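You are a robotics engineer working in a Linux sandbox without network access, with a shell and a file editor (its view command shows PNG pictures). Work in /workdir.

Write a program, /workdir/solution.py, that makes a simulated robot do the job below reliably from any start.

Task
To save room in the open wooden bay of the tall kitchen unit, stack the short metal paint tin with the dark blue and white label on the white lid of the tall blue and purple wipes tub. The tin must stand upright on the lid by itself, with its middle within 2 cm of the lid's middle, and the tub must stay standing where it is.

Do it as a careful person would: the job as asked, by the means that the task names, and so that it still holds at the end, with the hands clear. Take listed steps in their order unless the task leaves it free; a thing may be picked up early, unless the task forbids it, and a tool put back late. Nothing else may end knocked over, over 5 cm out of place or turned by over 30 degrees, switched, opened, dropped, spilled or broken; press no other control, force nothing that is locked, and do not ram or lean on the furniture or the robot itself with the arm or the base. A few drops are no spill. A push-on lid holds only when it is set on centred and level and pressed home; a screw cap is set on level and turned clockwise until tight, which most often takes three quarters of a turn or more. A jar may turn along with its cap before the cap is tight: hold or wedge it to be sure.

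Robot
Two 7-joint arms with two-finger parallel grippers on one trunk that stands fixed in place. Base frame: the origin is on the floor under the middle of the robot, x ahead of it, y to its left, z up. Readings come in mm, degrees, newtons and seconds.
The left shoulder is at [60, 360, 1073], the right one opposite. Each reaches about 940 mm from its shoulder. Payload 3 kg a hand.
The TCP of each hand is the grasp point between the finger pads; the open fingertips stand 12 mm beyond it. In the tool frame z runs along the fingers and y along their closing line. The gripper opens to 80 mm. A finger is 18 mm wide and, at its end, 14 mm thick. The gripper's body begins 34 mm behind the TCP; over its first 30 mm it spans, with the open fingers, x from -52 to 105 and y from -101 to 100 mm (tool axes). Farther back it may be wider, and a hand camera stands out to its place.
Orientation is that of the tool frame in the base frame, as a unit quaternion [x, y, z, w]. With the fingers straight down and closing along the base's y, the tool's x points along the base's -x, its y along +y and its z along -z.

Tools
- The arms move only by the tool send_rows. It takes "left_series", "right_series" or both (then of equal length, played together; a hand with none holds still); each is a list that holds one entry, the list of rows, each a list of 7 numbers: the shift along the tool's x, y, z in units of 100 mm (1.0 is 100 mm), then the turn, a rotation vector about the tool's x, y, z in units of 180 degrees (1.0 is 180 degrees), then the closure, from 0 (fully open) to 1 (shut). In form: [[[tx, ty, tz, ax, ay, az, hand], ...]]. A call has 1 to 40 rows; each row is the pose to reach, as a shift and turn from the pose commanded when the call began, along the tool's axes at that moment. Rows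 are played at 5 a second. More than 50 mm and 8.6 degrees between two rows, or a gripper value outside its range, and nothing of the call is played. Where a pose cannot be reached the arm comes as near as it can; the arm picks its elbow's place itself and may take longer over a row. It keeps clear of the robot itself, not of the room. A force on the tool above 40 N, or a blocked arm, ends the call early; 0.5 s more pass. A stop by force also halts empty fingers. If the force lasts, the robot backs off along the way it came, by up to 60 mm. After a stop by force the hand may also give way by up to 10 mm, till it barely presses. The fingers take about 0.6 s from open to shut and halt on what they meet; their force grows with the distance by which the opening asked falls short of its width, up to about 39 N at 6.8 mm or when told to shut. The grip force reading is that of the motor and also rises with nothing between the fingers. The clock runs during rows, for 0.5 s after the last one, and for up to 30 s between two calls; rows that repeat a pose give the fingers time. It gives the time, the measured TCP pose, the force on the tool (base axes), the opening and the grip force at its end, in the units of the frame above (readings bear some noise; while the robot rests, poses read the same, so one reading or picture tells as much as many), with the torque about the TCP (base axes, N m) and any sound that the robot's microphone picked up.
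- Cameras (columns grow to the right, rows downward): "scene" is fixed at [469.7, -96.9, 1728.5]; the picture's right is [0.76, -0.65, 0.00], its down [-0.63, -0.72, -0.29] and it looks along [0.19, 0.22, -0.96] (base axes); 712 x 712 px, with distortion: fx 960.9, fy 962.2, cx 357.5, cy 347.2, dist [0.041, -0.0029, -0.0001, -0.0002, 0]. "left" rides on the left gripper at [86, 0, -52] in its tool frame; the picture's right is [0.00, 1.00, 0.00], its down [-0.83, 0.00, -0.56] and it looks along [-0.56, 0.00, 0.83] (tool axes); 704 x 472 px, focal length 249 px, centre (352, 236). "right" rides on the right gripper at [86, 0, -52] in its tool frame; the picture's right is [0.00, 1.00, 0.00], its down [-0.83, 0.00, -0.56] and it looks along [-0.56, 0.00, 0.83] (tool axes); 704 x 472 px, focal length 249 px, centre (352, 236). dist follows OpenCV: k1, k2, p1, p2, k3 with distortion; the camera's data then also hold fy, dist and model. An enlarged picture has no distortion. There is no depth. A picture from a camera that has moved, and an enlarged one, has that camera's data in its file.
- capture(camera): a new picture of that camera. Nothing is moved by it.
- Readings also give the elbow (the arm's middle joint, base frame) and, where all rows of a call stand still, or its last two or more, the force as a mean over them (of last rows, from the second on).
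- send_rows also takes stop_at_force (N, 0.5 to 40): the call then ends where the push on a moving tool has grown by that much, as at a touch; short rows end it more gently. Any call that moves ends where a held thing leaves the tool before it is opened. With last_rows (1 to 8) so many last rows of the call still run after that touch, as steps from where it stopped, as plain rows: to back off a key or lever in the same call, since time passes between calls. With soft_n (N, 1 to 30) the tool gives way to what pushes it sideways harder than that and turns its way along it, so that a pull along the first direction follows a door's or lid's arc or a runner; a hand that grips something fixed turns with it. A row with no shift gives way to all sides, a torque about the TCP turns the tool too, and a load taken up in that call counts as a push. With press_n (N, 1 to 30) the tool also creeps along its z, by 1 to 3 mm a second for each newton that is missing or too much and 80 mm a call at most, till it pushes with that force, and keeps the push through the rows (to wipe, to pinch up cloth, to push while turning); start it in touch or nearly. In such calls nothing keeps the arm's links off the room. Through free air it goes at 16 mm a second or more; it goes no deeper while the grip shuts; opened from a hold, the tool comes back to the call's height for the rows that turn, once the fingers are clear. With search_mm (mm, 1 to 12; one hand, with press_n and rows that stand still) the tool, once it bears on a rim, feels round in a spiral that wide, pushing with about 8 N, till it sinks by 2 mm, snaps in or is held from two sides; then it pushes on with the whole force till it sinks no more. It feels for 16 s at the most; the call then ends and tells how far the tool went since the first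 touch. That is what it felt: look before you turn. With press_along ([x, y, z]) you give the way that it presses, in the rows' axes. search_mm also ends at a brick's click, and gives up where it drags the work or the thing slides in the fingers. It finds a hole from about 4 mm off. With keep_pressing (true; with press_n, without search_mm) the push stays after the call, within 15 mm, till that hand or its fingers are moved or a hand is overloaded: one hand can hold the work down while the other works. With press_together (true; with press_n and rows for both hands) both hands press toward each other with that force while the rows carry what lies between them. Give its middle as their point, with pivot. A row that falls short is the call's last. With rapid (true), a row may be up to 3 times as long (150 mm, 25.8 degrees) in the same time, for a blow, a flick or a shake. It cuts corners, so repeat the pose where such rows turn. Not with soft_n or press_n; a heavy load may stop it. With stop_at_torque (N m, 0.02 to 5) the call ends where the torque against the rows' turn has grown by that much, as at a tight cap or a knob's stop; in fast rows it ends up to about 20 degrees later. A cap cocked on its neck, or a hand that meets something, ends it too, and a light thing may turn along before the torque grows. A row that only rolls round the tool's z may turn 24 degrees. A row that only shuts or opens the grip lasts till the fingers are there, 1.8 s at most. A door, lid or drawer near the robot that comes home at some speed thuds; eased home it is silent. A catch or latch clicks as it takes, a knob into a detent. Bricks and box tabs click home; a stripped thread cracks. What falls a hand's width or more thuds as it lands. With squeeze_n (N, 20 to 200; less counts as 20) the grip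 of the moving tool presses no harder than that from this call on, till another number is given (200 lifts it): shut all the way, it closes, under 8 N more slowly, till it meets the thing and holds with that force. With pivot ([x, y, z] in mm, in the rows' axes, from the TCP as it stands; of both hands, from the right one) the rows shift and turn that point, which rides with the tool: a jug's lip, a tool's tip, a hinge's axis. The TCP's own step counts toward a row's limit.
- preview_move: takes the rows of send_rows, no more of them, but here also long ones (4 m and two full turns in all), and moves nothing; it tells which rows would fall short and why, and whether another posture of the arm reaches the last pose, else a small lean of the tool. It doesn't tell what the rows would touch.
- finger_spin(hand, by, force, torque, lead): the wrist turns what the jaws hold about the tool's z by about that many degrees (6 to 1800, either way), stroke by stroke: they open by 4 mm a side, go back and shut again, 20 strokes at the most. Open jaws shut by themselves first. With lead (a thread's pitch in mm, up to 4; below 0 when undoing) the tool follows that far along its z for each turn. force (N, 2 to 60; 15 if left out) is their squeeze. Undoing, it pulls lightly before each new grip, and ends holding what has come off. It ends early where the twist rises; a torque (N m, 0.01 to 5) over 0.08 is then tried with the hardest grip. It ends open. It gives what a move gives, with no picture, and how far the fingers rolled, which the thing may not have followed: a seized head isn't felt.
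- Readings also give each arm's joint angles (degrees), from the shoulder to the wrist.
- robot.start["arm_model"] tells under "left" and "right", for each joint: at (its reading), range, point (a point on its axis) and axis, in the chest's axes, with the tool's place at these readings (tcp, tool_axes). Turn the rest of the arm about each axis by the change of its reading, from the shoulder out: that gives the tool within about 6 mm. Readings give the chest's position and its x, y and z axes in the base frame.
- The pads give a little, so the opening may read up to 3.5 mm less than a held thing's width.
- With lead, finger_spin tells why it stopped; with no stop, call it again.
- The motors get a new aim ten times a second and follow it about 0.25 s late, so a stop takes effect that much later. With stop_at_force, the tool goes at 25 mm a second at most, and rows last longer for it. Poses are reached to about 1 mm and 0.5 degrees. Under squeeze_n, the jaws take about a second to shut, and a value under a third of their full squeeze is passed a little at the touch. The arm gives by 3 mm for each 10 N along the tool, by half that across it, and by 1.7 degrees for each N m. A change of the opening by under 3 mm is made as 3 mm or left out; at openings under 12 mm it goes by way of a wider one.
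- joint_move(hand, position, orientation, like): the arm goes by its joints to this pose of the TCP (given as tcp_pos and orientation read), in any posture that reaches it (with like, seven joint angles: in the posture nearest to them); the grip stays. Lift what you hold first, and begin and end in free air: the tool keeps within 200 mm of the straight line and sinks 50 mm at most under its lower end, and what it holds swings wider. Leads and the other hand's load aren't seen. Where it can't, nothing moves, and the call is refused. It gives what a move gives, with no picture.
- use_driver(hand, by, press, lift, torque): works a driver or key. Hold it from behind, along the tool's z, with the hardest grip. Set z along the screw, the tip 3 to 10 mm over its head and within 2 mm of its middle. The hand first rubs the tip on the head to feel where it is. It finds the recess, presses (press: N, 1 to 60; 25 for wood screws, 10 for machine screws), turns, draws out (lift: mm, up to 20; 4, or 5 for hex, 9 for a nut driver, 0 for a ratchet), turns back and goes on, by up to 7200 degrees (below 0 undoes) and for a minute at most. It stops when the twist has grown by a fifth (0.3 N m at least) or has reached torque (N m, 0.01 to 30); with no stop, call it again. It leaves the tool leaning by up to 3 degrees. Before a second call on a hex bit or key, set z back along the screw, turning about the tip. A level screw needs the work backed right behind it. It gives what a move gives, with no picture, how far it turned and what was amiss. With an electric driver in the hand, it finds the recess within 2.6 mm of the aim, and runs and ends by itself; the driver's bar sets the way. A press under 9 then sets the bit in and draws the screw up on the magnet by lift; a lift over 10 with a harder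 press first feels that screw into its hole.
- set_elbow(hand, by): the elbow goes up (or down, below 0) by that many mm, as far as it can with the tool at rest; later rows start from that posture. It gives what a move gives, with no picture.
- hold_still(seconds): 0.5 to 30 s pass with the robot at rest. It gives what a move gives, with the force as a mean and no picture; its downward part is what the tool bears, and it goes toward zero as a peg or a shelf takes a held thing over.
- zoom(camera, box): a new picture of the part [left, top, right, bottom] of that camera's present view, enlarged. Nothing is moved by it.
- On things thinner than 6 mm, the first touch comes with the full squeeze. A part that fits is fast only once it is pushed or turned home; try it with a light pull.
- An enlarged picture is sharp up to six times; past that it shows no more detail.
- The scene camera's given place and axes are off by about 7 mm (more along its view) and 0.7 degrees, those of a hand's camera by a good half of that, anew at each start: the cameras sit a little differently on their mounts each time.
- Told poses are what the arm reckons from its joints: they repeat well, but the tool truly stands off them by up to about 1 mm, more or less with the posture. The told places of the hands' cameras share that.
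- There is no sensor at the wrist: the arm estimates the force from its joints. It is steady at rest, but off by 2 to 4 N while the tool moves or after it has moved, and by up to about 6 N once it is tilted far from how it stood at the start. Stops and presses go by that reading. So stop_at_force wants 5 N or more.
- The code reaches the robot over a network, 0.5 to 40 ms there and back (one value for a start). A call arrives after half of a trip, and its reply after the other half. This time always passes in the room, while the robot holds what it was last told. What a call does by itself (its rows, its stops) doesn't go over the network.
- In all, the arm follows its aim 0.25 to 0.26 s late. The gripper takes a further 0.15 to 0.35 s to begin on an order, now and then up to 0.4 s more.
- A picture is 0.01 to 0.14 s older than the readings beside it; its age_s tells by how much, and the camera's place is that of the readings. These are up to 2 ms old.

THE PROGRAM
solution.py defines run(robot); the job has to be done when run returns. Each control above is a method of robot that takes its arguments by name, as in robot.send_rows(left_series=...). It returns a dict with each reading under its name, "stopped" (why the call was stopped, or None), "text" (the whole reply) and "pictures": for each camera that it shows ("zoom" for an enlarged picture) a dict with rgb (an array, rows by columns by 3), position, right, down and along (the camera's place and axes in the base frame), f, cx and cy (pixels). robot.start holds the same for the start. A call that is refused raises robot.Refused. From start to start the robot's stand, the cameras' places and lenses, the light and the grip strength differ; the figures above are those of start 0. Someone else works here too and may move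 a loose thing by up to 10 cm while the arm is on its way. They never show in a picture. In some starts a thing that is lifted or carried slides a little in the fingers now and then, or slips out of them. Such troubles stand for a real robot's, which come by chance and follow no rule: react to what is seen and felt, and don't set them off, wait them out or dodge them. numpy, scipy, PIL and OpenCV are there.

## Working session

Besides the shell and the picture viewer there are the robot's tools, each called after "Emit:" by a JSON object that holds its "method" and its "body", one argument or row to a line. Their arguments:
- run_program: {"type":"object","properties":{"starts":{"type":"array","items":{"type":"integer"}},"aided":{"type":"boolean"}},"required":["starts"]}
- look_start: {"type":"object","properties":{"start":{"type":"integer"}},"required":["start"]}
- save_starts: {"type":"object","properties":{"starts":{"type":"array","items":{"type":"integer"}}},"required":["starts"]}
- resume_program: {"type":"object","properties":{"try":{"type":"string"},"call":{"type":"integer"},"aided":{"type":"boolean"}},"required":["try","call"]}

Start 0 reads:
time: 0.0
left_tcp_pos: [527.5, 249.7, 1150.6]
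left_orientation: [-0.001, 1.0, 0.0, 0.0]
left_ft_force: [0.0, 0.0, 0.0]
left_ft_torque: [0.0, 0.0, 0.0]
left_grip_width: 80.1
left_grasp_force: 0.0
left_joint angles: [7.7, -14.4, 5.1, 122.6, 1.4, 71.7, 12.2]
left_elbow: [59.9, 353.1, 1399.8]
right_tcp_pos: [561.4, -253.7, 1138.4]
right_orientation: [0.0, 1.0, 0.0, 0.0]
right_ft_force: [0.0, 0.0, 0.0]
right_ft_torque: [0.0, 0.0, 0.0]
right_grip_width: 80.1
right_grasp_force: 0.0
right_joint angles: [6.6, -8.5, 5.1, 118.2, 0.8, 70.3, 11.3]
right_elbow: [94.2, -348.9, 1398.2]
chest position: [-0.0, -0.0, 1072.8]
chest axes: [[1.0, 0.0, 0.0], [0.0, 1.0, 0.0], [0.0, 0.0, 1.0]]
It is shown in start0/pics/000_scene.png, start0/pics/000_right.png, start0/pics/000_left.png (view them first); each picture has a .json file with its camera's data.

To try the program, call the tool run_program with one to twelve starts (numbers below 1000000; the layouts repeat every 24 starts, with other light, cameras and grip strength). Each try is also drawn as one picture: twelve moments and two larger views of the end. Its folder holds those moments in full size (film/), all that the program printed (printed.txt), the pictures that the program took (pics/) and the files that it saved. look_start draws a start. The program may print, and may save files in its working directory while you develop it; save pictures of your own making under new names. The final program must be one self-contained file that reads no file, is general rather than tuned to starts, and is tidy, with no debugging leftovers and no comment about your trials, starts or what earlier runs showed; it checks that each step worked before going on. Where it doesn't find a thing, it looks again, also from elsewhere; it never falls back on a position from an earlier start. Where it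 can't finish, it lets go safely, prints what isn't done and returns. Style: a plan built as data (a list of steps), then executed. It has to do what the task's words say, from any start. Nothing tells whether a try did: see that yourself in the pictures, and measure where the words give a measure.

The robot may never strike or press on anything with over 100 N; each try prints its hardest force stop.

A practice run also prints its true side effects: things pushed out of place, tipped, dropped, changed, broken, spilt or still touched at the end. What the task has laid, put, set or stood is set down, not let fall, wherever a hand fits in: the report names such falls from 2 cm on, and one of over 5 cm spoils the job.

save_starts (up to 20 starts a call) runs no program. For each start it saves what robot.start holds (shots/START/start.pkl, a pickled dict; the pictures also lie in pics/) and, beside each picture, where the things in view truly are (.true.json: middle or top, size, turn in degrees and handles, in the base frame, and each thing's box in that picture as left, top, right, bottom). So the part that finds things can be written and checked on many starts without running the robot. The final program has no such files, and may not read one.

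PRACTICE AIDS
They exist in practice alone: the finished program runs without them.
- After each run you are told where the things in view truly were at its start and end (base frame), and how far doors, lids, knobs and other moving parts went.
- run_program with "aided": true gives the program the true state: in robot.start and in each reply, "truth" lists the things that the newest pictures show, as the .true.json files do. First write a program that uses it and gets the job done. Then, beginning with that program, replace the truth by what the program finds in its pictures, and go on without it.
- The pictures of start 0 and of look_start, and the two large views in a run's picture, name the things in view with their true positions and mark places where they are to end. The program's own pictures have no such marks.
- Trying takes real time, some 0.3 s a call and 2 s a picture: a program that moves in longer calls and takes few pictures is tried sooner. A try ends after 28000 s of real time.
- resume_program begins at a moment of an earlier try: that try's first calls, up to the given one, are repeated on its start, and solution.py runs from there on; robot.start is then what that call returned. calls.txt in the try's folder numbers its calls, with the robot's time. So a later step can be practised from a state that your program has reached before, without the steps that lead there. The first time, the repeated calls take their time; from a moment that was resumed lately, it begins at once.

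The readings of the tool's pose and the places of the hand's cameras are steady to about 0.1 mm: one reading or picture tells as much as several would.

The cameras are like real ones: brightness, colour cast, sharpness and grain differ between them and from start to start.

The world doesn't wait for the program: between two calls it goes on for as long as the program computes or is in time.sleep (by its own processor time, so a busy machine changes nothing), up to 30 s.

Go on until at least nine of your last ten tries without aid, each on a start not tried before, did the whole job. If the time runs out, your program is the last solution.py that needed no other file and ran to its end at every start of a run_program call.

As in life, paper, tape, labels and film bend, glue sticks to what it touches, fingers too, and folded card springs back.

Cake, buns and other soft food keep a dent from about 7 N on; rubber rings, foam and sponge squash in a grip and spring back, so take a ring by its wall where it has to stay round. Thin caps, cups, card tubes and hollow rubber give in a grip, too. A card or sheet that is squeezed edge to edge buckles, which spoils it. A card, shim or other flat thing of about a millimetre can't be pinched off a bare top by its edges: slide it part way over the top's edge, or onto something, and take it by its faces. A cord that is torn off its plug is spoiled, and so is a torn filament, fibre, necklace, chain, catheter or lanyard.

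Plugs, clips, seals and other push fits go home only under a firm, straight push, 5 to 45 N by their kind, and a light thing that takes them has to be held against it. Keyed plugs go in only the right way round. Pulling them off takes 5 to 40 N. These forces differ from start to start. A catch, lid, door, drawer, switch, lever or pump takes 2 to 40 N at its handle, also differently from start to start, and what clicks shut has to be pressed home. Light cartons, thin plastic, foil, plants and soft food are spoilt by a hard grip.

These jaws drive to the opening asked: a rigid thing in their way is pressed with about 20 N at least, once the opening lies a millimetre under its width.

```bash
cd /workdir; ls -laR . | head -50; cat start0/pics/*.json; nproc; python3 -c "import cv2, scipy, numpy; print(cv2.__version__, scipy.__version__, numpy.__version__)"
```

```text
.:
total 16
drwxr-xr-x  4 agent agent 4096 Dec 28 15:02 .
drwxr-xr-x 22 root  root  4096 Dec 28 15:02 ..
drwxr-xr-x  2 agent agent 4096 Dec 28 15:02 pics
drwxr-xr-x  3 agent agent 4096 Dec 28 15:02 start0

./pics:
total 8
drwxr-xr-x 2 agent agent 4096 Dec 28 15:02 .
drwxr-xr-x 4 agent agent 4096 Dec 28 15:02 ..

./start0:
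total 12
drwxr-xr-x 3 agent agent 4096 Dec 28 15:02 .
drwxr-xr-x 4 agent agent 4096 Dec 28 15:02 ..
drwxr-xr-x 2 agent agent 4096 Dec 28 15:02 pics

./start0/pics:
total 1640
drwxr-xr-x 2 agent agent   4096 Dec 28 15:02 .
drwxr-xr-x 3 agent agent   4096 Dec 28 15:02 ..
-rw-r--r-- 1 agent agent    194 Jan  1  1970 000_left.json
-rw-r--r-- 1 agent agent 503629 Jan  1  1970 000_left.png
-rw-r--r-- 1 agent agent    195 Jan  1  1970 000_right.json
-rw-r--r-- 1 agent agent 403954 Jan  1  1970 000_right.png
-rw-r--r-- 1 agent agent    275 Jan  1  1970 000_scene.json
-rw-r--r-- 1 agent agent 746061 Jan  1  1970 000_scene.png
{"position": [442.3, 250.1, 1202.4], "right": [-0.0019, 1.0, -0.0009], "down": [0.8262, 0.0021, 0.5634], "along": [0.5634, 0.0004, -0.8262], "f": 249.2, "cx": 352.0, "cy": 236.0, "age_s": 0.066}{"position": [475.5, -253.1, 1190.8], "right": [-0.0009, 1.0, -0.0003], "down": [0.8267, 0.0009, 0.5626], "along": [0.5626, 0.0002, -0.8267], "f": 249.2, "cx": 352.0, "cy": 236.0, "age_s": 0.067}{"position": [469.7, -96.9, 1728.5], "right": [0.7561, -0.6544, 0.0], "down": [-0.6269, -0.7243, -0.2871], "along": [0.1879, 0.2171, -0.9579], "f": 960.9, "cx": 357.5, "cy": 347.2, "fy": 962.2, "dist": [0.041, -0.0029, -0.0001, -0.0002, 0], "model": "radial", "age_s": 0.095}2
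4.12.0 1.16.1 2.3.5
```

View /workdir/start0/pics/000_scene.png

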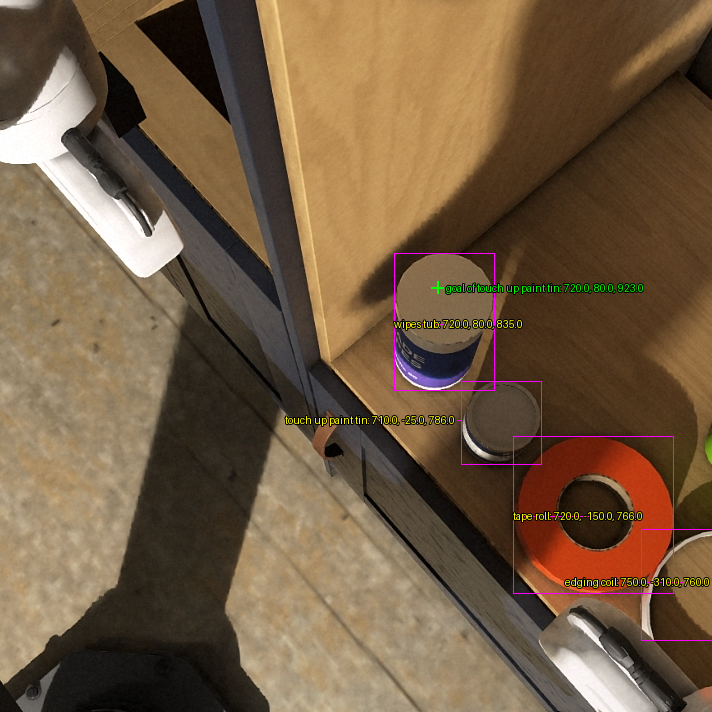

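View /workdir/start0/pics/000_right.png

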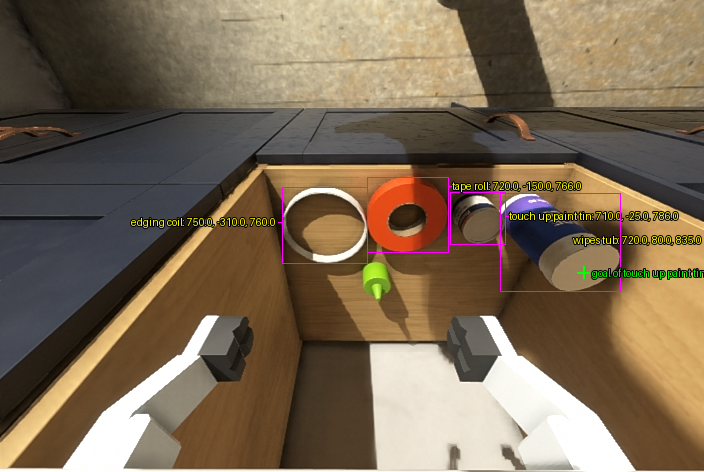

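View /workdir/start0/pics/000_left.png

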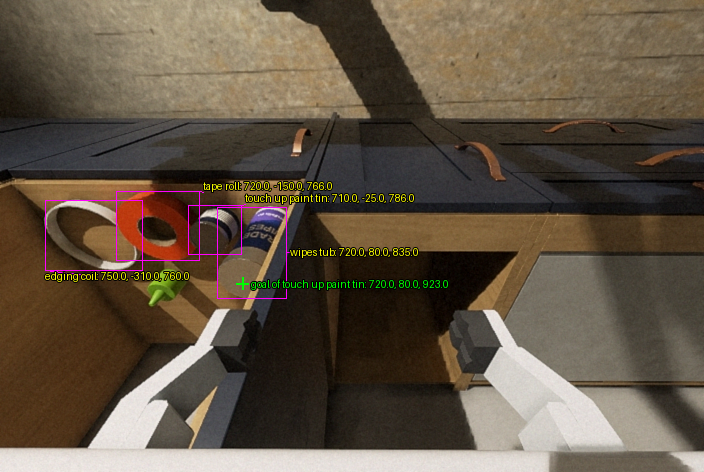

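Emit:
{"method": "save_starts", "body": {
  "starts": [0,1,2,3,4,5,6,7,8,9,10,11,12,13,14,15,16,17,18,19]
}}

```text
shots/0: start.pkl, pics/000_scene.true.json, pics/000_right.true.json, pics/000_left.true.json
shots/1: start.pkl, pics/000_scene.true.json, pics/000_right.true.json, pics/000_left.true.json
shots/2: start.pkl, pics/000_scene.true.json, pics/000_right.true.json, pics/000_left.true.json
shots/3: start.pkl, pics/000_scene.true.json, pics/000_right.true.json, pics/000_left.true.json
shots/4: start.pkl, pics/000_scene.true.json, pics/000_right.true.json, pics/000_left.true.json
shots/5: start.pkl, pics/000_scene.true.json, pics/000_right.true.json, pics/000_left.true.json
shots/6: start.pkl, pics/000_scene.true.json, pics/000_right.true.json, pics/000_left.true.json
shots/7: start.pkl, pics/000_scene.true.json, pics/000_right.true.json, pics/000_left.true.json
shots/8: start.pkl, pics/000_scene.true.json, pics/000_right.true.json, pics/000_left.true.json
shots/9: start.pkl, pics/000_scene.true.json, pics/000_right.true.json, pics/000_left.true.json
shots/10: start.pkl, pics/000_scene.true.json, pics/000_right.true.json, pics/000_left.true.json
shots/11: start.pkl, pics/000_scene.true.json, pics/000_right.true.json, pics/000_left.true.json
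shots/12: start.pkl, pics/000_scene.true.json, pics/000_right.true.json, pics/000_left.true.json
shots/13: start.pkl, pics/000_scene.true.json, pics/000_right.true.json, pics/000_left.true.json
shots/14: start.pkl, pics/000_scene.true.json, pics/000_right.true.json, pics/000_left.true.json
shots/15: start.pkl, pics/000_scene.true.json, pics/000_right.true.json, pics/000_left.true.json
shots/16: start.pkl, pics/000_scene.true.json, pics/000_right.true.json, pics/000_left.true.json
shots/17: start.pkl, pics/000_scene.true.json, pics/000_right.true.json, pics/000_left.true.json
shots/18: start.pkl, pics/000_scene.true.json, pics/000_right.true.json, pics/000_left.true.json
shots/19: start.pkl, pics/000_scene.true.json, pics/000_right.true.json, pics/000_left.true.json
```

```bash
cd /workdir; ls -R shots/0; cat shots/0/pics/000_scene.true.json; echo; cat shots/0/pics/000_right.true.json; echo; python3 -c "
import pickle
d=pickle.load(open('shots/0/start.pkl','rb'))
for k,v in d.items():
    if k=='pictures':
        for c,p in v.items(): print(c,{a:(b if a!='rgb' else b.shape) for a,b in p.items()})
    else: print(k,v)
"; python3 -c "
import pickle,json
for s in range(20):
    d=pickle.load(open(f'shots/{s}/start.pkl','rb'))
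    print(s,d['left_tcp_pos'],d['right_tcp_pos'],d['pictures']['scene']['position'],d['pictures']['scene']['f'],d['pictures']['scene']['rgb'].shape,d['pictures']['left']['f'],d['pictures']['left']['rgb'].shape)
"; pip list 2>/dev/null
```

```text
shots/0:
pics
start.pkl

shots/0/pics:
000_left.json
000_left.png
000_left.true.json
000_right.json
000_right.png
000_right.true.json
000_scene.json
000_scene.png
000_scene.true.json
{"time_s": 0.0, "things": [{"name": "touch up paint tin", "centre": [710.0, -25.0, 786.0], "size": [70.0, 70.0, 72.0], "yaw": 0.0, "tilt": 0, "foot_top_z": [750.0, 822.0], "box": [461, 381, 541, 464]}, {"name": "wipes tub", "centre": [720.0, 80.0, 835.0], "size": [88.0, 88.0, 170.0], "yaw": -110.0, "tilt": 0, "foot_top_z": [750.0, 920.0], "box": [394, 253, 494, 390]}, {"name": "tape roll", "centre": [720.0, -150.0, 766.0], "size": [150.0, 143.0, 32.0], "yaw": 0.0, "tilt": 0, "foot_top_z": [750.0, 782.0], "box": [513, 436, 673, 593]}, {"name": "edging coil", "centre": [750.0, -310.0, 760.0], "size": [170.0, 162.0, 20.0], "yaw": 0.0, "tilt": 0, "foot_top_z": [750.0, 770.0], "box": [641, 529, 725, 640]}]}
{"time_s": 0.0, "things": [{"name": "touch up paint tin", "centre": [710.0, -25.0, 786.0], "size": [70.0, 70.0, 72.0], "yaw": 0.0, "tilt": 0, "foot_top_z": [750.0, 822.0], "box": [450, 192, 505, 244]}, {"name": "wipes tub", "centre": [720.0, 80.0, 835.0], "size": [88.0, 88.0, 170.0], "yaw": -110.0, "tilt": 0, "foot_top_z": [750.0, 920.0], "box": [500, 193, 620, 291]}, {"name": "tape roll", "centre": [720.0, -150.0, 766.0], "size": [150.0, 143.0, 32.0], "yaw": 0.0, "tilt": 0, "foot_top_z": [750.0, 782.0], "box": [367, 177, 448, 252]}, {"name": "edging coil", "centre": [750.0, -310.0, 760.0], "size": [170.0, 162.0, 20.0], "yaw": 0.0, "tilt": 0, "foot_top_z":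 [750.0, 770.0], "box": [282, 187, 367, 263]}]}
stopped None
text time: 0.0
left_tcp_pos: [527.5, 249.7, 1150.6]
left_orientation: [-0.001, 1.0, 0.0, 0.0]
left_ft_force: [0.0, 0.0, 0.0]
left_ft_torque: [0.0, 0.0, 0.0]
left_grip_width: 80.1
left_grasp_force: 0.0
left_joint angles: [7.7, -14.4, 5.1, 122.6, 1.4, 71.7, 12.2]
left_elbow: [59.9, 353.1, 1399.8]
right_tcp_pos: [561.4, -253.7, 1138.4]
right_orientation: [0.0, 1.0, 0.0, 0.0]
right_ft_force: [0.0, 0.0, 0.0]
right_ft_torque: [0.0, 0.0, 0.0]
right_grip_width: 80.1
right_grasp_force: 0.0
right_joint angles: [6.6, -8.5, 5.1, 118.2, 0.8, 70.3, 11.3]
right_elbow: [94.2, -348.9, 1398.2]
chest position: [-0.0, -0.0, 1072.8]
chest axes: [[1.0, 0.0, 0.0], [0.0, 1.0, 0.0], [0.0, 0.0, 1.0]]
time 0.0
left_tcp_pos [527.5, 249.7, 1150.6]
left_orientation [-0.001, 1.0, 0.0, 0.0]
left_ft_force [0.0, 0.0, 0.0]
left_ft_torque [0.0, 0.0, 0.0]
left_grip_width 80.1
left_grasp_force 0.0
left_joint angles [7.7, -14.4, 5.1, 122.6, 1.4, 71.7, 12.2]
left_elbow [59.9, 353.1, 1399.8]
right_tcp_pos [561.4, -253.7, 1138.4]
right_orientation [0.0, 1.0, 0.0, 0.0]
right_ft_force [0.0, 0.0, 0.0]
right_ft_torque [0.0, 0.0, 0.0]
right_grip_width 80.1
right_grasp_force 0.0
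right_joint angles [6.6, -8.5, 5.1, 118.2, 0.8, 70.3, 11.3]
right_elbow [94.2, -348.9, 1398.2]
chest position [-0.0, -0.0, 1072.8]
chest axes [[1.0, 0.0, 0.0], [0.0, 1.0, 0.0], [0.0, 0.0, 1.0]]
scene {'position': array([ 469.7,  -96.9, 1728.5]), 'right': array([ 0.7561, -0.6544,  0.    ]), 'down': array([-0.6269, -0.7243, -0.2871]), 'along': array([ 0.1879,  0.2171, -0.9579]), 'f': 960.9, 'cx': 357.5, 'cy': 347.2, 'fy': 962.2, 'dist': array([ 0.041 , -0.0029, -0.0001, -0.0002,  0.    ]), 'model': 'radial', 'age_s': 0.095, 'rgb': (712, 712, 3)}
right {'position': array([ 475.5, -253.1, 1190.8]), 'right': array([-9.e-04,  1.e+00, -3.e-04]), 'down': array([0.8267, 0.0009, 0.5626]), 'along': array([ 5.626e-01,  2.000e-04, -8.267e-01]), 'f': 249.2, 'cx': 352.0, 'cy': 236.0, 'age_s': 0.067, 'rgb': (472, 704, 3)}
left {'position': array([ 442.3,  250.1, 1202.4]), 'right': array([-1.9e-03,  1.0e+00, -9.0e-04]), 'down': array([0.8262, 0.0021, 0.5634]), 'along': array([ 5.634e-01,  4.000e-04, -8.262e-01]), 'f': 249.2, 'cx': 352.0, 'cy': 236.0, 'age_s': 0.066, 'rgb': (472, 704, 3)}
arm_model {'left': {'at': [7.69, -14.4, 5.05, 122.62, 1.36, 71.7, 12.24], 'range': [[-164.0, 164.0], [-99.0, 99.0], [-164.0, 164.0], [6.0, 174.0], [-164.0, 164.0], [-33.0, 179.0], [-209.0, 119.0]], 'point': [[60.0, 360.0, 0.0], [60.0, 360.0, 0.0], [-17.9, 370.5, 306.1], [60.0, 352.7, 326.5], [441.4, 268.5, 284.4], [441.4, 268.5, 284.4], [527.4, 249.8, 177.5]], 'axis': [[0.0, 0.0, -1.0], [0.1339, 0.991, 0.0], [0.2464, -0.0333, -0.9686], [0.2179, 0.9757, 0.0219], [-0.9282, 0.2002, 0.3136], [0.2107, 0.9776, -0.0006], [-0.0004, 0.0007, 1.0]], 'slides': [False, False, False, False, False, False, False], 'tcp': [527.5, 249.8, 77.5], 'tool_axes': [[-1.0, -0.0014, -0.0004], [-0.0014, 1.0, -0.0007], [0.0004, -0.0007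, -1.0]]}, 'right': {'at': [6.58, -8.46, 5.09, 118.2, 0.79, 70.25, 11.34], 'range': [[-164.0, 164.0], [-99.0, 99.0], [-164.0, 164.0], [6.0, 174.0], [-164.0, 164.0], [-33.0, 179.0], [-209.0, 119.0]], 'point': [[60.0, -360.0, 0.0], [60.0, -360.0, 0.0], [13.8, -365.3, 312.6], [93.7, -348.7, 324.7], [475.1, -271.1, 272.4], [475.1, -271.1, 272.4], [561.4, -253.8, 165.4]], 'axis': [[0.0, 0.0, 1.0], [-0.1145, 0.9934, 0.0], [-0.1462, -0.0169, 0.9891], [-0.2013, 0.9795, -0.0131], [0.9227, 0.1851, -0.3381], [-0.1967, 0.9805, 0.0], [-0.0003, -0.0001, -1.0]], 'slides': [False, False, False, False, False, False, False], 'tcp': [561.4, -253.8, 65.4], 'tool_axes': [[-1.0, -0.0001, 0.0003], [-0.0001, 1.0, -0.0001], [-0.0003, -0.0001, -1.0]]}}
0 [527.5, 249.7, 1150.6] [561.4, -253.7, 1138.4] [ 469.7  -96.9 1728.5] 960.9 (712, 712, 3) 249.2 (472, 704, 3)
1 [455.5, 166.5, 1190.2] [559.0, -197.0, 1097.2] [ 434.8  -81.4 1712.7] 960.9 (712, 712, 3) 249.2 (472, 704, 3)
2 [516.2, 240.0, 1105.4] [619.0, -251.9, 1191.1] [ 431.6  -30.2 1745.7] 960.9 (712, 712, 3) 249.2 (472, 704, 3)
3 [568.7, 255.7, 1166.6] [635.1, -215.6, 1132.7] [ 461.2  -59.3 1714.3] 960.9 (712, 712, 3) 249.2 (472, 704, 3)
4 [517.7, 235.4, 1138.3] [593.5, -335.7, 1101.5] [ 423.1  -95.4 2103.4] 960.9 (712, 712, 3) 249.2 (472, 704, 3)
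5 [470.8, 215.2, 1125.2] [582.3, -251.5, 1146.4] [ 392.3   35.  1701.2] 960.9 (712, 712, 3) 249.2 (472, 704, 3)
6 [452.4, 174.5, 1188.5] [606.4, -289.4, 1109.9] [ 459.   -10.5 1765.8] 960.9 (712, 712, 3) 249.2 (472, 704, 3)
7 [463.2, 143.9, 1156.6] [501.7, -234.1, 1110.7] [ 423.6   10.4 2036. ] 960.9 (712, 712, 3) 249.2 (472, 704, 3)
8 [445.1, 193.2, 1205.2] [569.0, -239.8, 1101.3] [ 414.   -59.1 2103.6] 960.9 (712, 712, 3) 249.2 (472, 704, 3)
9 [578.6, 340.3, 1136.7] [572.5, -225.4, 1193.4] [ 303.8   32.7 1722.2] 960.9 (712, 712, 3) 249.2 (472, 704, 3)
10 [472.8, 207.8, 1133.7] [522.1, -292.9, 1181.5] [ 381.    14.2 1729.1] 960.9 (712, 712, 3) 249.2 (472, 704, 3)
11 [434.1, 216.6, 1171.5] [614.0, -290.0, 1131.3] [ 325.4   97.5 1725.3] 960.9 (712, 712, 3) 249.2 (472, 704, 3)
12 [499.6, 248.3, 1160.0] [596.6, -292.0, 1118.0] [ 416.5  -60.6 1750.7] 960.9 (712, 712, 3) 249.2 (472, 704, 3)
13 [450.5, 180.4, 1177.3] [583.0, -319.7, 1201.0] [ 324.9  -66.2 1731.3] 960.9 (712, 712, 3) 249.2 (472, 704, 3)
14 [481.1, 228.5, 1140.6] [486.3, -181.8, 1174.3] [ 437.5  158.5 1698.5] 960.9 (712, 712, 3) 249.2 (472, 704, 3)
15 [456.7, 162.6, 1109.7] [555.6, -199.0, 1121.2] [ 408.5  -18.5 1682.6] 960.9 (712, 712, 3) 249.2 (472, 704, 3)
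16 [453.7, 171.7, 1120.1] [614.2, -287.1, 1174.9] [ 353.3 -224.9 1682.4] 960.9 (712, 712, 3) 249.2 (472, 704, 3)
17 [451.5, 177.9, 1205.6] [534.1, -236.8, 1190.6] [ 389.7  108.7 1722. ] 960.9 (712, 712, 3) 249.2 (472, 704, 3)
18 [629.0, 304.7, 1150.0] [530.9, -245.1, 1108.3] [ 289.7 -243.5 2040.6] 960.9 (712, 712, 3) 249.2 (472, 704, 3)
19 [480.8, 201.4, 1205.1] [617.4, -185.9, 1203.5] [ 395.3   56.8 2070.6] 960.9 (712, 712, 3) 249.2 (472, 704, 3)
```

Emit:
{"method": "save_starts", "body": {
  "starts": [20,21,22,23,24,25,26,27,28,29,30,31,32,33,34,35,36,37,38,39]
}}

```text
shots/20: start.pkl, pics/000_scene.true.json, pics/000_right.true.json, pics/000_left.true.json
shots/21: start.pkl, pics/000_scene.true.json, pics/000_right.true.json, pics/000_left.true.json
shots/22: start.pkl, pics/000_scene.true.json, pics/000_right.true.json, pics/000_left.true.json
shots/23: start.pkl, pics/000_scene.true.json, pics/000_right.true.json, pics/000_left.true.json
shots/24: start.pkl, pics/000_scene.true.json, pics/000_right.true.json, pics/000_left.true.json
shots/25: start.pkl, pics/000_scene.true.json, pics/000_right.true.json, pics/000_left.true.json
shots/26: start.pkl, pics/000_scene.true.json, pics/000_right.true.json, pics/000_left.true.json
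shots/27: start.pkl, pics/000_scene.true.json, pics/000_right.true.json, pics/000_left.true.json
shots/28: start.pkl, pics/000_scene.true.json, pics/000_right.true.json, pics/000_left.true.json
shots/29: start.pkl, pics/000_scene.true.json, pics/000_right.true.json, pics/000_left.true.json
shots/30: start.pkl, pics/000_scene.true.json, pics/000_right.true.json, pics/000_left.true.json
shots/31: start.pkl, pics/000_scene.true.json, pics/000_right.true.json, pics/000_left.true.json
shots/32: start.pkl, pics/000_scene.true.json, pics/000_right.true.json, pics/000_left.true.json
shots/33: start.pkl, pics/000_scene.true.json, pics/000_right.true.json, pics/000_left.true.json
shots/34: start.pkl, pics/000_scene.true.json, pics/000_right.true.json, pics/000_left.true.json
shots/35: start.pkl, pics/000_scene.true.json, pics/000_right.true.json, pics/000_left.true.json
shots/36: start.pkl, pics/000_scene.true.json, pics/000_right.true.json, pics/000_left.true.json
shots/37: start.pkl, pics/000_scene.true.json, pics/000_right.true.json, pics/000_left.true.json
shots/38: start.pkl, pics/000_scene.true.json, pics/000_right.true.json, pics/000_left.true.json
shots/39: start.pkl, pics/000_scene.true.json, pics/000_right.true.json, pics/000_left.true.json
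```

```bash
cd /workdir; cat > summ.py <<'E'
import pickle,json,sys,glob,os
import numpy as np, cv2
S=sorted(int(s) for s in os.listdir('shots'))
for s in S:
    th={}
    vis={}
    for c in ('scene','left','right'):
        for t in json.load(open(f'shots/{s}/pics/000_{c}.true.json'))['things']:
            th[t['name']]=t; vis.setdefault(t['name'],'');vis[t['name']]+=c[0]
    print(s,' | '.join(f"{n[:9]} {t['centre']} {t['size']} {t['yaw']} {vis[n]}" for n,t in th.items()))
E
python3 summ.py
```

```text
0 touch up  [710.0, -25.0, 786.0] [70.0, 70.0, 72.0] 0.0 slr | wipes tub [720.0, 80.0, 835.0] [88.0, 88.0, 170.0] -110.0 slr | tape roll [720.0, -150.0, 766.0] [150.0, 143.0, 32.0] 0.0 slr | edging co [750.0, -310.0, 760.0] [170.0, 162.0, 20.0] 0.0 slr
1 touch up  [660.0, -75.0, 786.0] [70.0, 70.0, 72.0] 0.0 slr | wipes tub [670.0, 30.0, 835.0] [88.0, 88.0, 170.0] -110.0 slr | tape roll [670.0, -200.0, 766.0] [150.0, 143.0, 32.0] 0.0 slr | edging co [700.0, -360.0, 760.0] [170.0, 162.0, 20.0] 0.0 slr | mitre glu [830.0, -250.0, 792.0] [60.0, 60.0, 85.0] 0.0 slr
2 touch up  [660.0, -25.0, 786.0] [70.0, 70.0, 72.0] 0.0 slr | wipes tub [670.0, 80.0, 835.0] [88.0, 88.0, 170.0] -110.0 slr | tape roll [670.0, -150.0, 766.0] [150.0, 143.0, 32.0] 0.0 slr | edging co [700.0, -310.0, 760.0] [170.0, 162.0, 20.0] 0.0 slr
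3 touch up  [710.0, -25.0, 786.0] [70.0, 70.0, 72.0] 0.0 slr | wipes tub [720.0, 80.0, 835.0] [88.0, 88.0, 170.0] -110.0 slr | tape roll [720.0, -150.0, 766.0] [150.0, 143.0, 32.0] 0.0 slr | edging co [750.0, -310.0, 760.0] [170.0, 162.0, 20.0] 0.0 slr | mitre glu [880.0, -200.0, 792.0] [60.0, 60.0, 85.0] 0.0 slr
4 touch up  [660.0, -75.0, 786.0] [70.0, 70.0, 72.0] 0.0 slr | wipes tub [670.0, 30.0, 835.0] [88.0, 88.0, 170.0] -110.0 slr | edging co [700.0, -360.0, 760.0] [170.0, 162.0, 20.0] 0.0 slr | tape roll [670.0, -200.0, 766.0] [150.0, 143.0, 32.0] 0.0 slr | mitre glu [830.0, -250.0, 792.0] [60.0, 60.0, 85.0] 0.0 slr
5 touch up  [660.0, -25.0, 786.0] [70.0, 70.0, 72.0] 0.0 slr | wipes tub [670.0, 80.0, 835.0] [88.0, 88.0, 170.0] -110.0 slr | tape roll [670.0, -150.0, 766.0] [150.0, 143.0, 32.0] 0.0 slr | edging co [700.0, -310.0, 760.0] [170.0, 162.0, 20.0] 0.0 slr | mitre glu [830.0, -200.0, 792.0] [60.0, 60.0, 85.0] 0.0 slr
6 touch up  [710.0, -25.0, 786.0] [70.0, 70.0, 72.0] 0.0 slr | wipes tub [720.0, 80.0, 835.0] [88.0, 88.0, 170.0] -110.0 slr | edging co [750.0, -310.0, 760.0] [170.0, 162.0, 20.0] 0.0 slr | tape roll [720.0, -150.0, 766.0] [150.0, 143.0, 32.0] 0.0 slr | mitre glu [880.0, -200.0, 792.0] [60.0, 60.0, 85.0] 0.0 slr
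7 touch up  [660.0, -75.0, 786.0] [70.0, 70.0, 72.0] 0.0 slr | wipes tub [670.0, 30.0, 835.0] [88.0, 88.0, 170.0] -110.0 slr | tape roll [670.0, -200.0, 766.0] [150.0, 143.0, 32.0] 0.0 slr | edging co [700.0, -360.0, 760.0] [170.0, 162.0, 20.0] 0.0 slr
8 touch up  [660.0, -25.0, 786.0] [70.0, 70.0, 72.0] 0.0 slr | wipes tub [670.0, 80.0, 835.0] [88.0, 88.0, 170.0] -110.0 slr | tape roll [670.0, -150.0, 766.0] [150.0, 143.0, 32.0] 0.0 slr | edging co [700.0, -310.0, 760.0] [170.0, 162.0, 20.0] 0.0 slr | mitre glu [830.0, -200.0, 792.0] [60.0, 60.0, 85.0] 0.0 slr
9 touch up  [710.0, -25.0, 786.0] [70.0, 70.0, 72.0] 0.0 slr | wipes tub [720.0, 80.0, 835.0] [88.0, 88.0, 170.0] -110.0 slr
10 touch up  [660.0, -75.0, 786.0] [70.0, 70.0, 72.0] 0.0 slr | wipes tub [670.0, 30.0, 835.0] [88.0, 88.0, 170.0] -110.0 slr
11 touch up  [660.0, -25.0, 786.0] [70.0, 70.0, 72.0] 0.0 slr | wipes tub [670.0, 80.0, 835.0] [88.0, 88.0, 170.0] -110.0 slr | edging co [700.0, -310.0, 760.0] [170.0, 162.0, 20.0] 0.0 slr | tape roll [670.0, -150.0, 766.0] [150.0, 143.0, 32.0] 0.0 slr | mitre glu [830.0, -200.0, 792.0] [60.0, 60.0, 85.0] 0.0 slr
12 touch up  [710.0, -25.0, 786.0] [70.0, 70.0, 72.0] 0.0 slr | wipes tub [720.0, 80.0, 835.0] [88.0, 88.0, 170.0] -110.0 slr | edging co [750.0, -310.0, 760.0] [170.0, 162.0, 20.0] 0.0 slr | tape roll [720.0, -150.0, 766.0] [150.0, 143.0, 32.0] 0.0 slr
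13 touch up  [660.0, -75.0, 786.0] [70.0, 70.0, 72.0] 0.0 slr | wipes tub [670.0, 30.0, 835.0] [88.0, 88.0, 170.0] -110.0 slr
14 touch up  [660.0, -25.0, 786.0] [70.0, 70.0, 72.0] 0.0 slr | wipes tub [670.0, 80.0, 835.0] [88.0, 88.0, 170.0] -110.0 slr | tape roll [670.0, -150.0, 766.0] [150.0, 143.0, 32.0] 0.0 slr
15 touch up  [660.0, -25.0, 786.0] [70.0, 70.0, 72.0] 0.0 slr | wipes tub [670.0, 80.0, 835.0] [88.0, 88.0, 170.0] -110.0 slr | tape roll [670.0, -150.0, 766.0] [150.0, 143.0, 32.0] 0.0 slr | edging co [700.0, -310.0, 760.0] [170.0, 162.0, 20.0] 0.0 slr | mitre glu [830.0, -200.0, 792.0] [60.0, 60.0, 85.0] 0.0 slr
16 touch up  [660.0, -25.0, 786.0] [70.0, 70.0, 72.0] 0.0 slr | wipes tub [670.0, 80.0, 835.0] [88.0, 88.0, 170.0] -110.0 slr | edging co [700.0, -310.0, 760.0] [170.0, 162.0, 20.0] 0.0 slr | tape roll [670.0, -150.0, 766.0] [150.0, 143.0, 32.0] 0.0 slr
17 touch up  [660.0, -25.0, 786.0] [70.0, 70.0, 72.0] 0.0 slr | wipes tub [670.0, 80.0, 835.0] [88.0, 88.0, 170.0] -110.0 slr
18 touch up  [660.0, -25.0, 786.0] [70.0, 70.0, 72.0] 0.0 slr | wipes tub [670.0, 80.0, 835.0] [88.0, 88.0, 170.0] -110.0 slr | tape roll [670.0, -150.0, 766.0] [150.0, 143.0, 32.0] 0.0 slr | edging co [700.0, -310.0, 760.0] [170.0, 162.0, 20.0] 0.0 slr | mitre glu [830.0, -200.0, 792.0] [60.0, 60.0, 85.0] 0.0 slr
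19 touch up  [660.0, -25.0, 786.0] [70.0, 70.0, 72.0] 0.0 slr | wipes tub [670.0, 80.0, 835.0] [88.0, 88.0, 170.0] -110.0 slr | tape roll [670.0, -150.0, 766.0] [150.0, 143.0, 32.0] 0.0 slr
20 touch up  [660.0, -25.0, 786.0] [70.0, 70.0, 72.0] 0.0 slr | wipes tub [670.0, 80.0, 835.0] [88.0, 88.0, 170.0] -110.0 slr | tape roll [670.0, -150.0, 766.0] [150.0, 143.0, 32.0] 0.0 slr
21 touch up  [710.0, -75.0, 786.0] [70.0, 70.0, 72.0] 0.0 slr | wipes tub [720.0, 30.0, 835.0] [88.0, 88.0, 170.0] -110.0 slr | tape roll [720.0, -200.0, 766.0] [150.0, 143.0, 32.0] 0.0 slr
22 touch up  [660.0, -25.0, 786.0] [70.0, 70.0, 72.0] 0.0 slr | wipes tub [670.0, 80.0, 835.0] [88.0, 88.0, 170.0] -110.0 slr | tape roll [670.0, -150.0, 766.0] [150.0, 143.0, 32.0] 0.0 slr
23 touch up  [660.0, -25.0, 786.0] [70.0, 70.0, 72.0] 0.0 slr | wipes tub [670.0, 80.0, 835.0] [88.0, 88.0, 170.0] -110.0 slr | tape roll [670.0, -150.0, 766.0] [150.0, 143.0, 32.0] 0.0 slr | edging co [700.0, -310.0, 760.0] [170.0, 162.0, 20.0] 0.0 slr | mitre glu [830.0, -200.0, 792.0] [60.0, 60.0, 85.0] 0.0 slr
24 touch up  [710.0, -25.0, 786.0] [70.0, 70.0, 72.0] 0.0 slr | wipes tub [720.0, 80.0, 835.0] [88.0, 88.0, 170.0] -110.0 slr
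25 touch up  [660.0, -75.0, 786.0] [70.0, 70.0, 72.0] 0.0 slr | wipes tub [670.0, 30.0, 835.0] [88.0, 88.0, 170.0] -110.0 slr
26 touch up  [660.0, -25.0, 786.0] [70.0, 70.0, 72.0] 0.0 slr | wipes tub [670.0, 80.0, 835.0] [88.0, 88.0, 170.0] -110.0 slr | tape roll [670.0, -150.0, 766.0] [150.0, 143.0, 32.0] 0.0 slr | edging co [700.0, -310.0, 760.0] [170.0, 162.0, 20.0] 0.0 slr | mitre glu [830.0, -200.0, 792.0] [60.0, 60.0, 85.0] 0.0 slr
27 touch up  [710.0, -25.0, 786.0] [70.0, 70.0, 72.0] 0.0 slr | wipes tub [720.0, 80.0, 835.0] [88.0, 88.0, 170.0] -110.0 slr | tape roll [720.0, -150.0, 766.0] [150.0, 143.0, 32.0] 0.0 slr
28 touch up  [660.0, -75.0, 786.0] [70.0, 70.0, 72.0] 0.0 slr | wipes tub [670.0, 30.0, 835.0] [88.0, 88.0, 170.0] -110.0 slr | tape roll [670.0, -200.0, 766.0] [150.0, 143.0, 32.0] 0.0 slr | edging co [700.0, -360.0, 760.0] [170.0, 162.0, 20.0] 0.0 slr
29 touch up  [660.0, -25.0, 786.0] [70.0, 70.0, 72.0] 0.0 slr | wipes tub [670.0, 80.0, 835.0] [88.0, 88.0, 170.0] -110.0 slr | tape roll [670.0, -150.0, 766.0] [150.0, 143.0, 32.0] 0.0 slr | edging co [700.0, -310.0, 760.0] [170.0, 162.0, 20.0] 0.0 slr
30 touch up  [710.0, -25.0, 786.0] [70.0, 70.0, 72.0] 0.0 slr | wipes tub [720.0, 80.0, 835.0] [88.0, 88.0, 170.0] -110.0 slr
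31 touch up  [660.0, -75.0, 786.0] [70.0, 70.0, 72.0] 0.0 slr | wipes tub [670.0, 30.0, 835.0] [88.0, 88.0, 170.0] -110.0 slr | edging co [700.0, -360.0, 760.0] [170.0, 162.0, 20.0] 0.0 slr | tape roll [670.0, -200.0, 766.0] [150.0, 143.0, 32.0] 0.0 slr
32 touch up  [660.0, -25.0, 786.0] [70.0, 70.0, 72.0] 0.0 slr | wipes tub [670.0, 80.0, 835.0] [88.0, 88.0, 170.0] -110.0 slr | edging co [700.0, -310.0, 760.0] [170.0, 162.0, 20.0] 0.0 slr | tape roll [670.0, -150.0, 766.0] [150.0, 143.0, 32.0] 0.0 slr
33 touch up  [710.0, -25.0, 786.0] [70.0, 70.0, 72.0] 0.0 slr | wipes tub [720.0, 80.0, 835.0] [88.0, 88.0, 170.0] -110.0 slr | tape roll [720.0, -150.0, 766.0] [150.0, 143.0, 32.0] 0.0 slr | edging co [750.0, -310.0, 760.0] [170.0, 162.0, 20.0] 0.0 slr | mitre glu [880.0, -200.0, 792.0] [60.0, 60.0, 85.0] 0.0 slr
34 touch up  [660.0, -75.0, 786.0] [70.0, 70.0, 72.0] 0.0 slr | wipes tub [670.0, 30.0, 835.0] [88.0, 88.0, 170.0] -110.0 slr | edging co [700.0, -360.0, 760.0] [170.0, 162.0, 20.0] 0.0 slr
35 touch up  [660.0, -25.0, 786.0] [70.0, 70.0, 72.0] 0.0 slr | wipes tub [670.0, 80.0, 835.0] [88.0, 88.0, 170.0] -110.0 slr | tape roll [670.0, -150.0, 766.0] [150.0, 143.0, 32.0] 0.0 slr
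36 touch up  [710.0, -25.0, 786.0] [70.0, 70.0, 72.0] 0.0 slr | wipes tub [720.0, 80.0, 835.0] [88.0, 88.0, 170.0] -110.0 slr | edging co [750.0, -310.0, 760.0] [170.0, 162.0, 20.0] 0.0 slr | tape roll [720.0, -150.0, 766.0] [150.0, 143.0, 32.0] 0.0 slr
37 touch up  [660.0, -75.0, 786.0] [70.0, 70.0, 72.0] 0.0 slr | wipes tub [670.0, 30.0, 835.0] [88.0, 88.0, 170.0] -110.0 slr
38 touch up  [660.0, -25.0, 786.0] [70.0, 70.0, 72.0] 0.0 slr | wipes tub [670.0, 80.0, 835.0] [88.0, 88.0, 170.0] -110.0 slr | tape roll [670.0, -150.0, 766.0] [150.0, 143.0, 32.0] 0.0 slr | edging co [700.0, -310.0, 760.0] [170.0, 162.0, 20.0] 0.0 slr | mitre glu [830.0, -200.0, 792.0] [60.0, 60.0, 85.0] 0.0 slr
39 touch up  [660.0, -25.0, 786.0] [70.0, 70.0, 72.0] 0.0 slr | wipes tub [670.0, 80.0, 835.0] [88.0, 88.0, 170.0] -110.0 slr
```

```bash
cd /workdir; mkdir -p dbg; cat > mont.py <<'E'
import pickle,sys,numpy as np,cv2
def mont(ims,cols,w):
    out=[]
    for im in ims:
        h=int(im.shape[0]*w/im.shape[1]); out.append(cv2.resize(im,(w,h),interpolation=cv2.INTER_AREA))
    H=max(o.shape[0] for o in out)
    out=[np.pad(o,((0,H-o.shape[0]),(0,0),(0,0))) for o in out]
    while len(out)%cols: out.append(np.zeros_like(out[0]))
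    return np.vstack([np.hstack(out[i:i+cols]) for i in range(0,len(out),cols)])
if __name__=='__main__':
    for cam,cols,w in (('scene',5,330),('right',4,440)):
        ims=[]
        for s in range(20):
            im=pickle.load(open(f'shots/{s}/start.pkl','rb'))['pictures'][cam]['rgb'][:,:,::-1].copy()
            cv2.putText(im,str(s),(10,40),0,1.3,(0,255,255),3); ims.append(im)
        cv2.imwrite(f'dbg/m_{cam}.png',mont(ims,cols,w))
E
python3 mont.py
```

```text
(no output)
```

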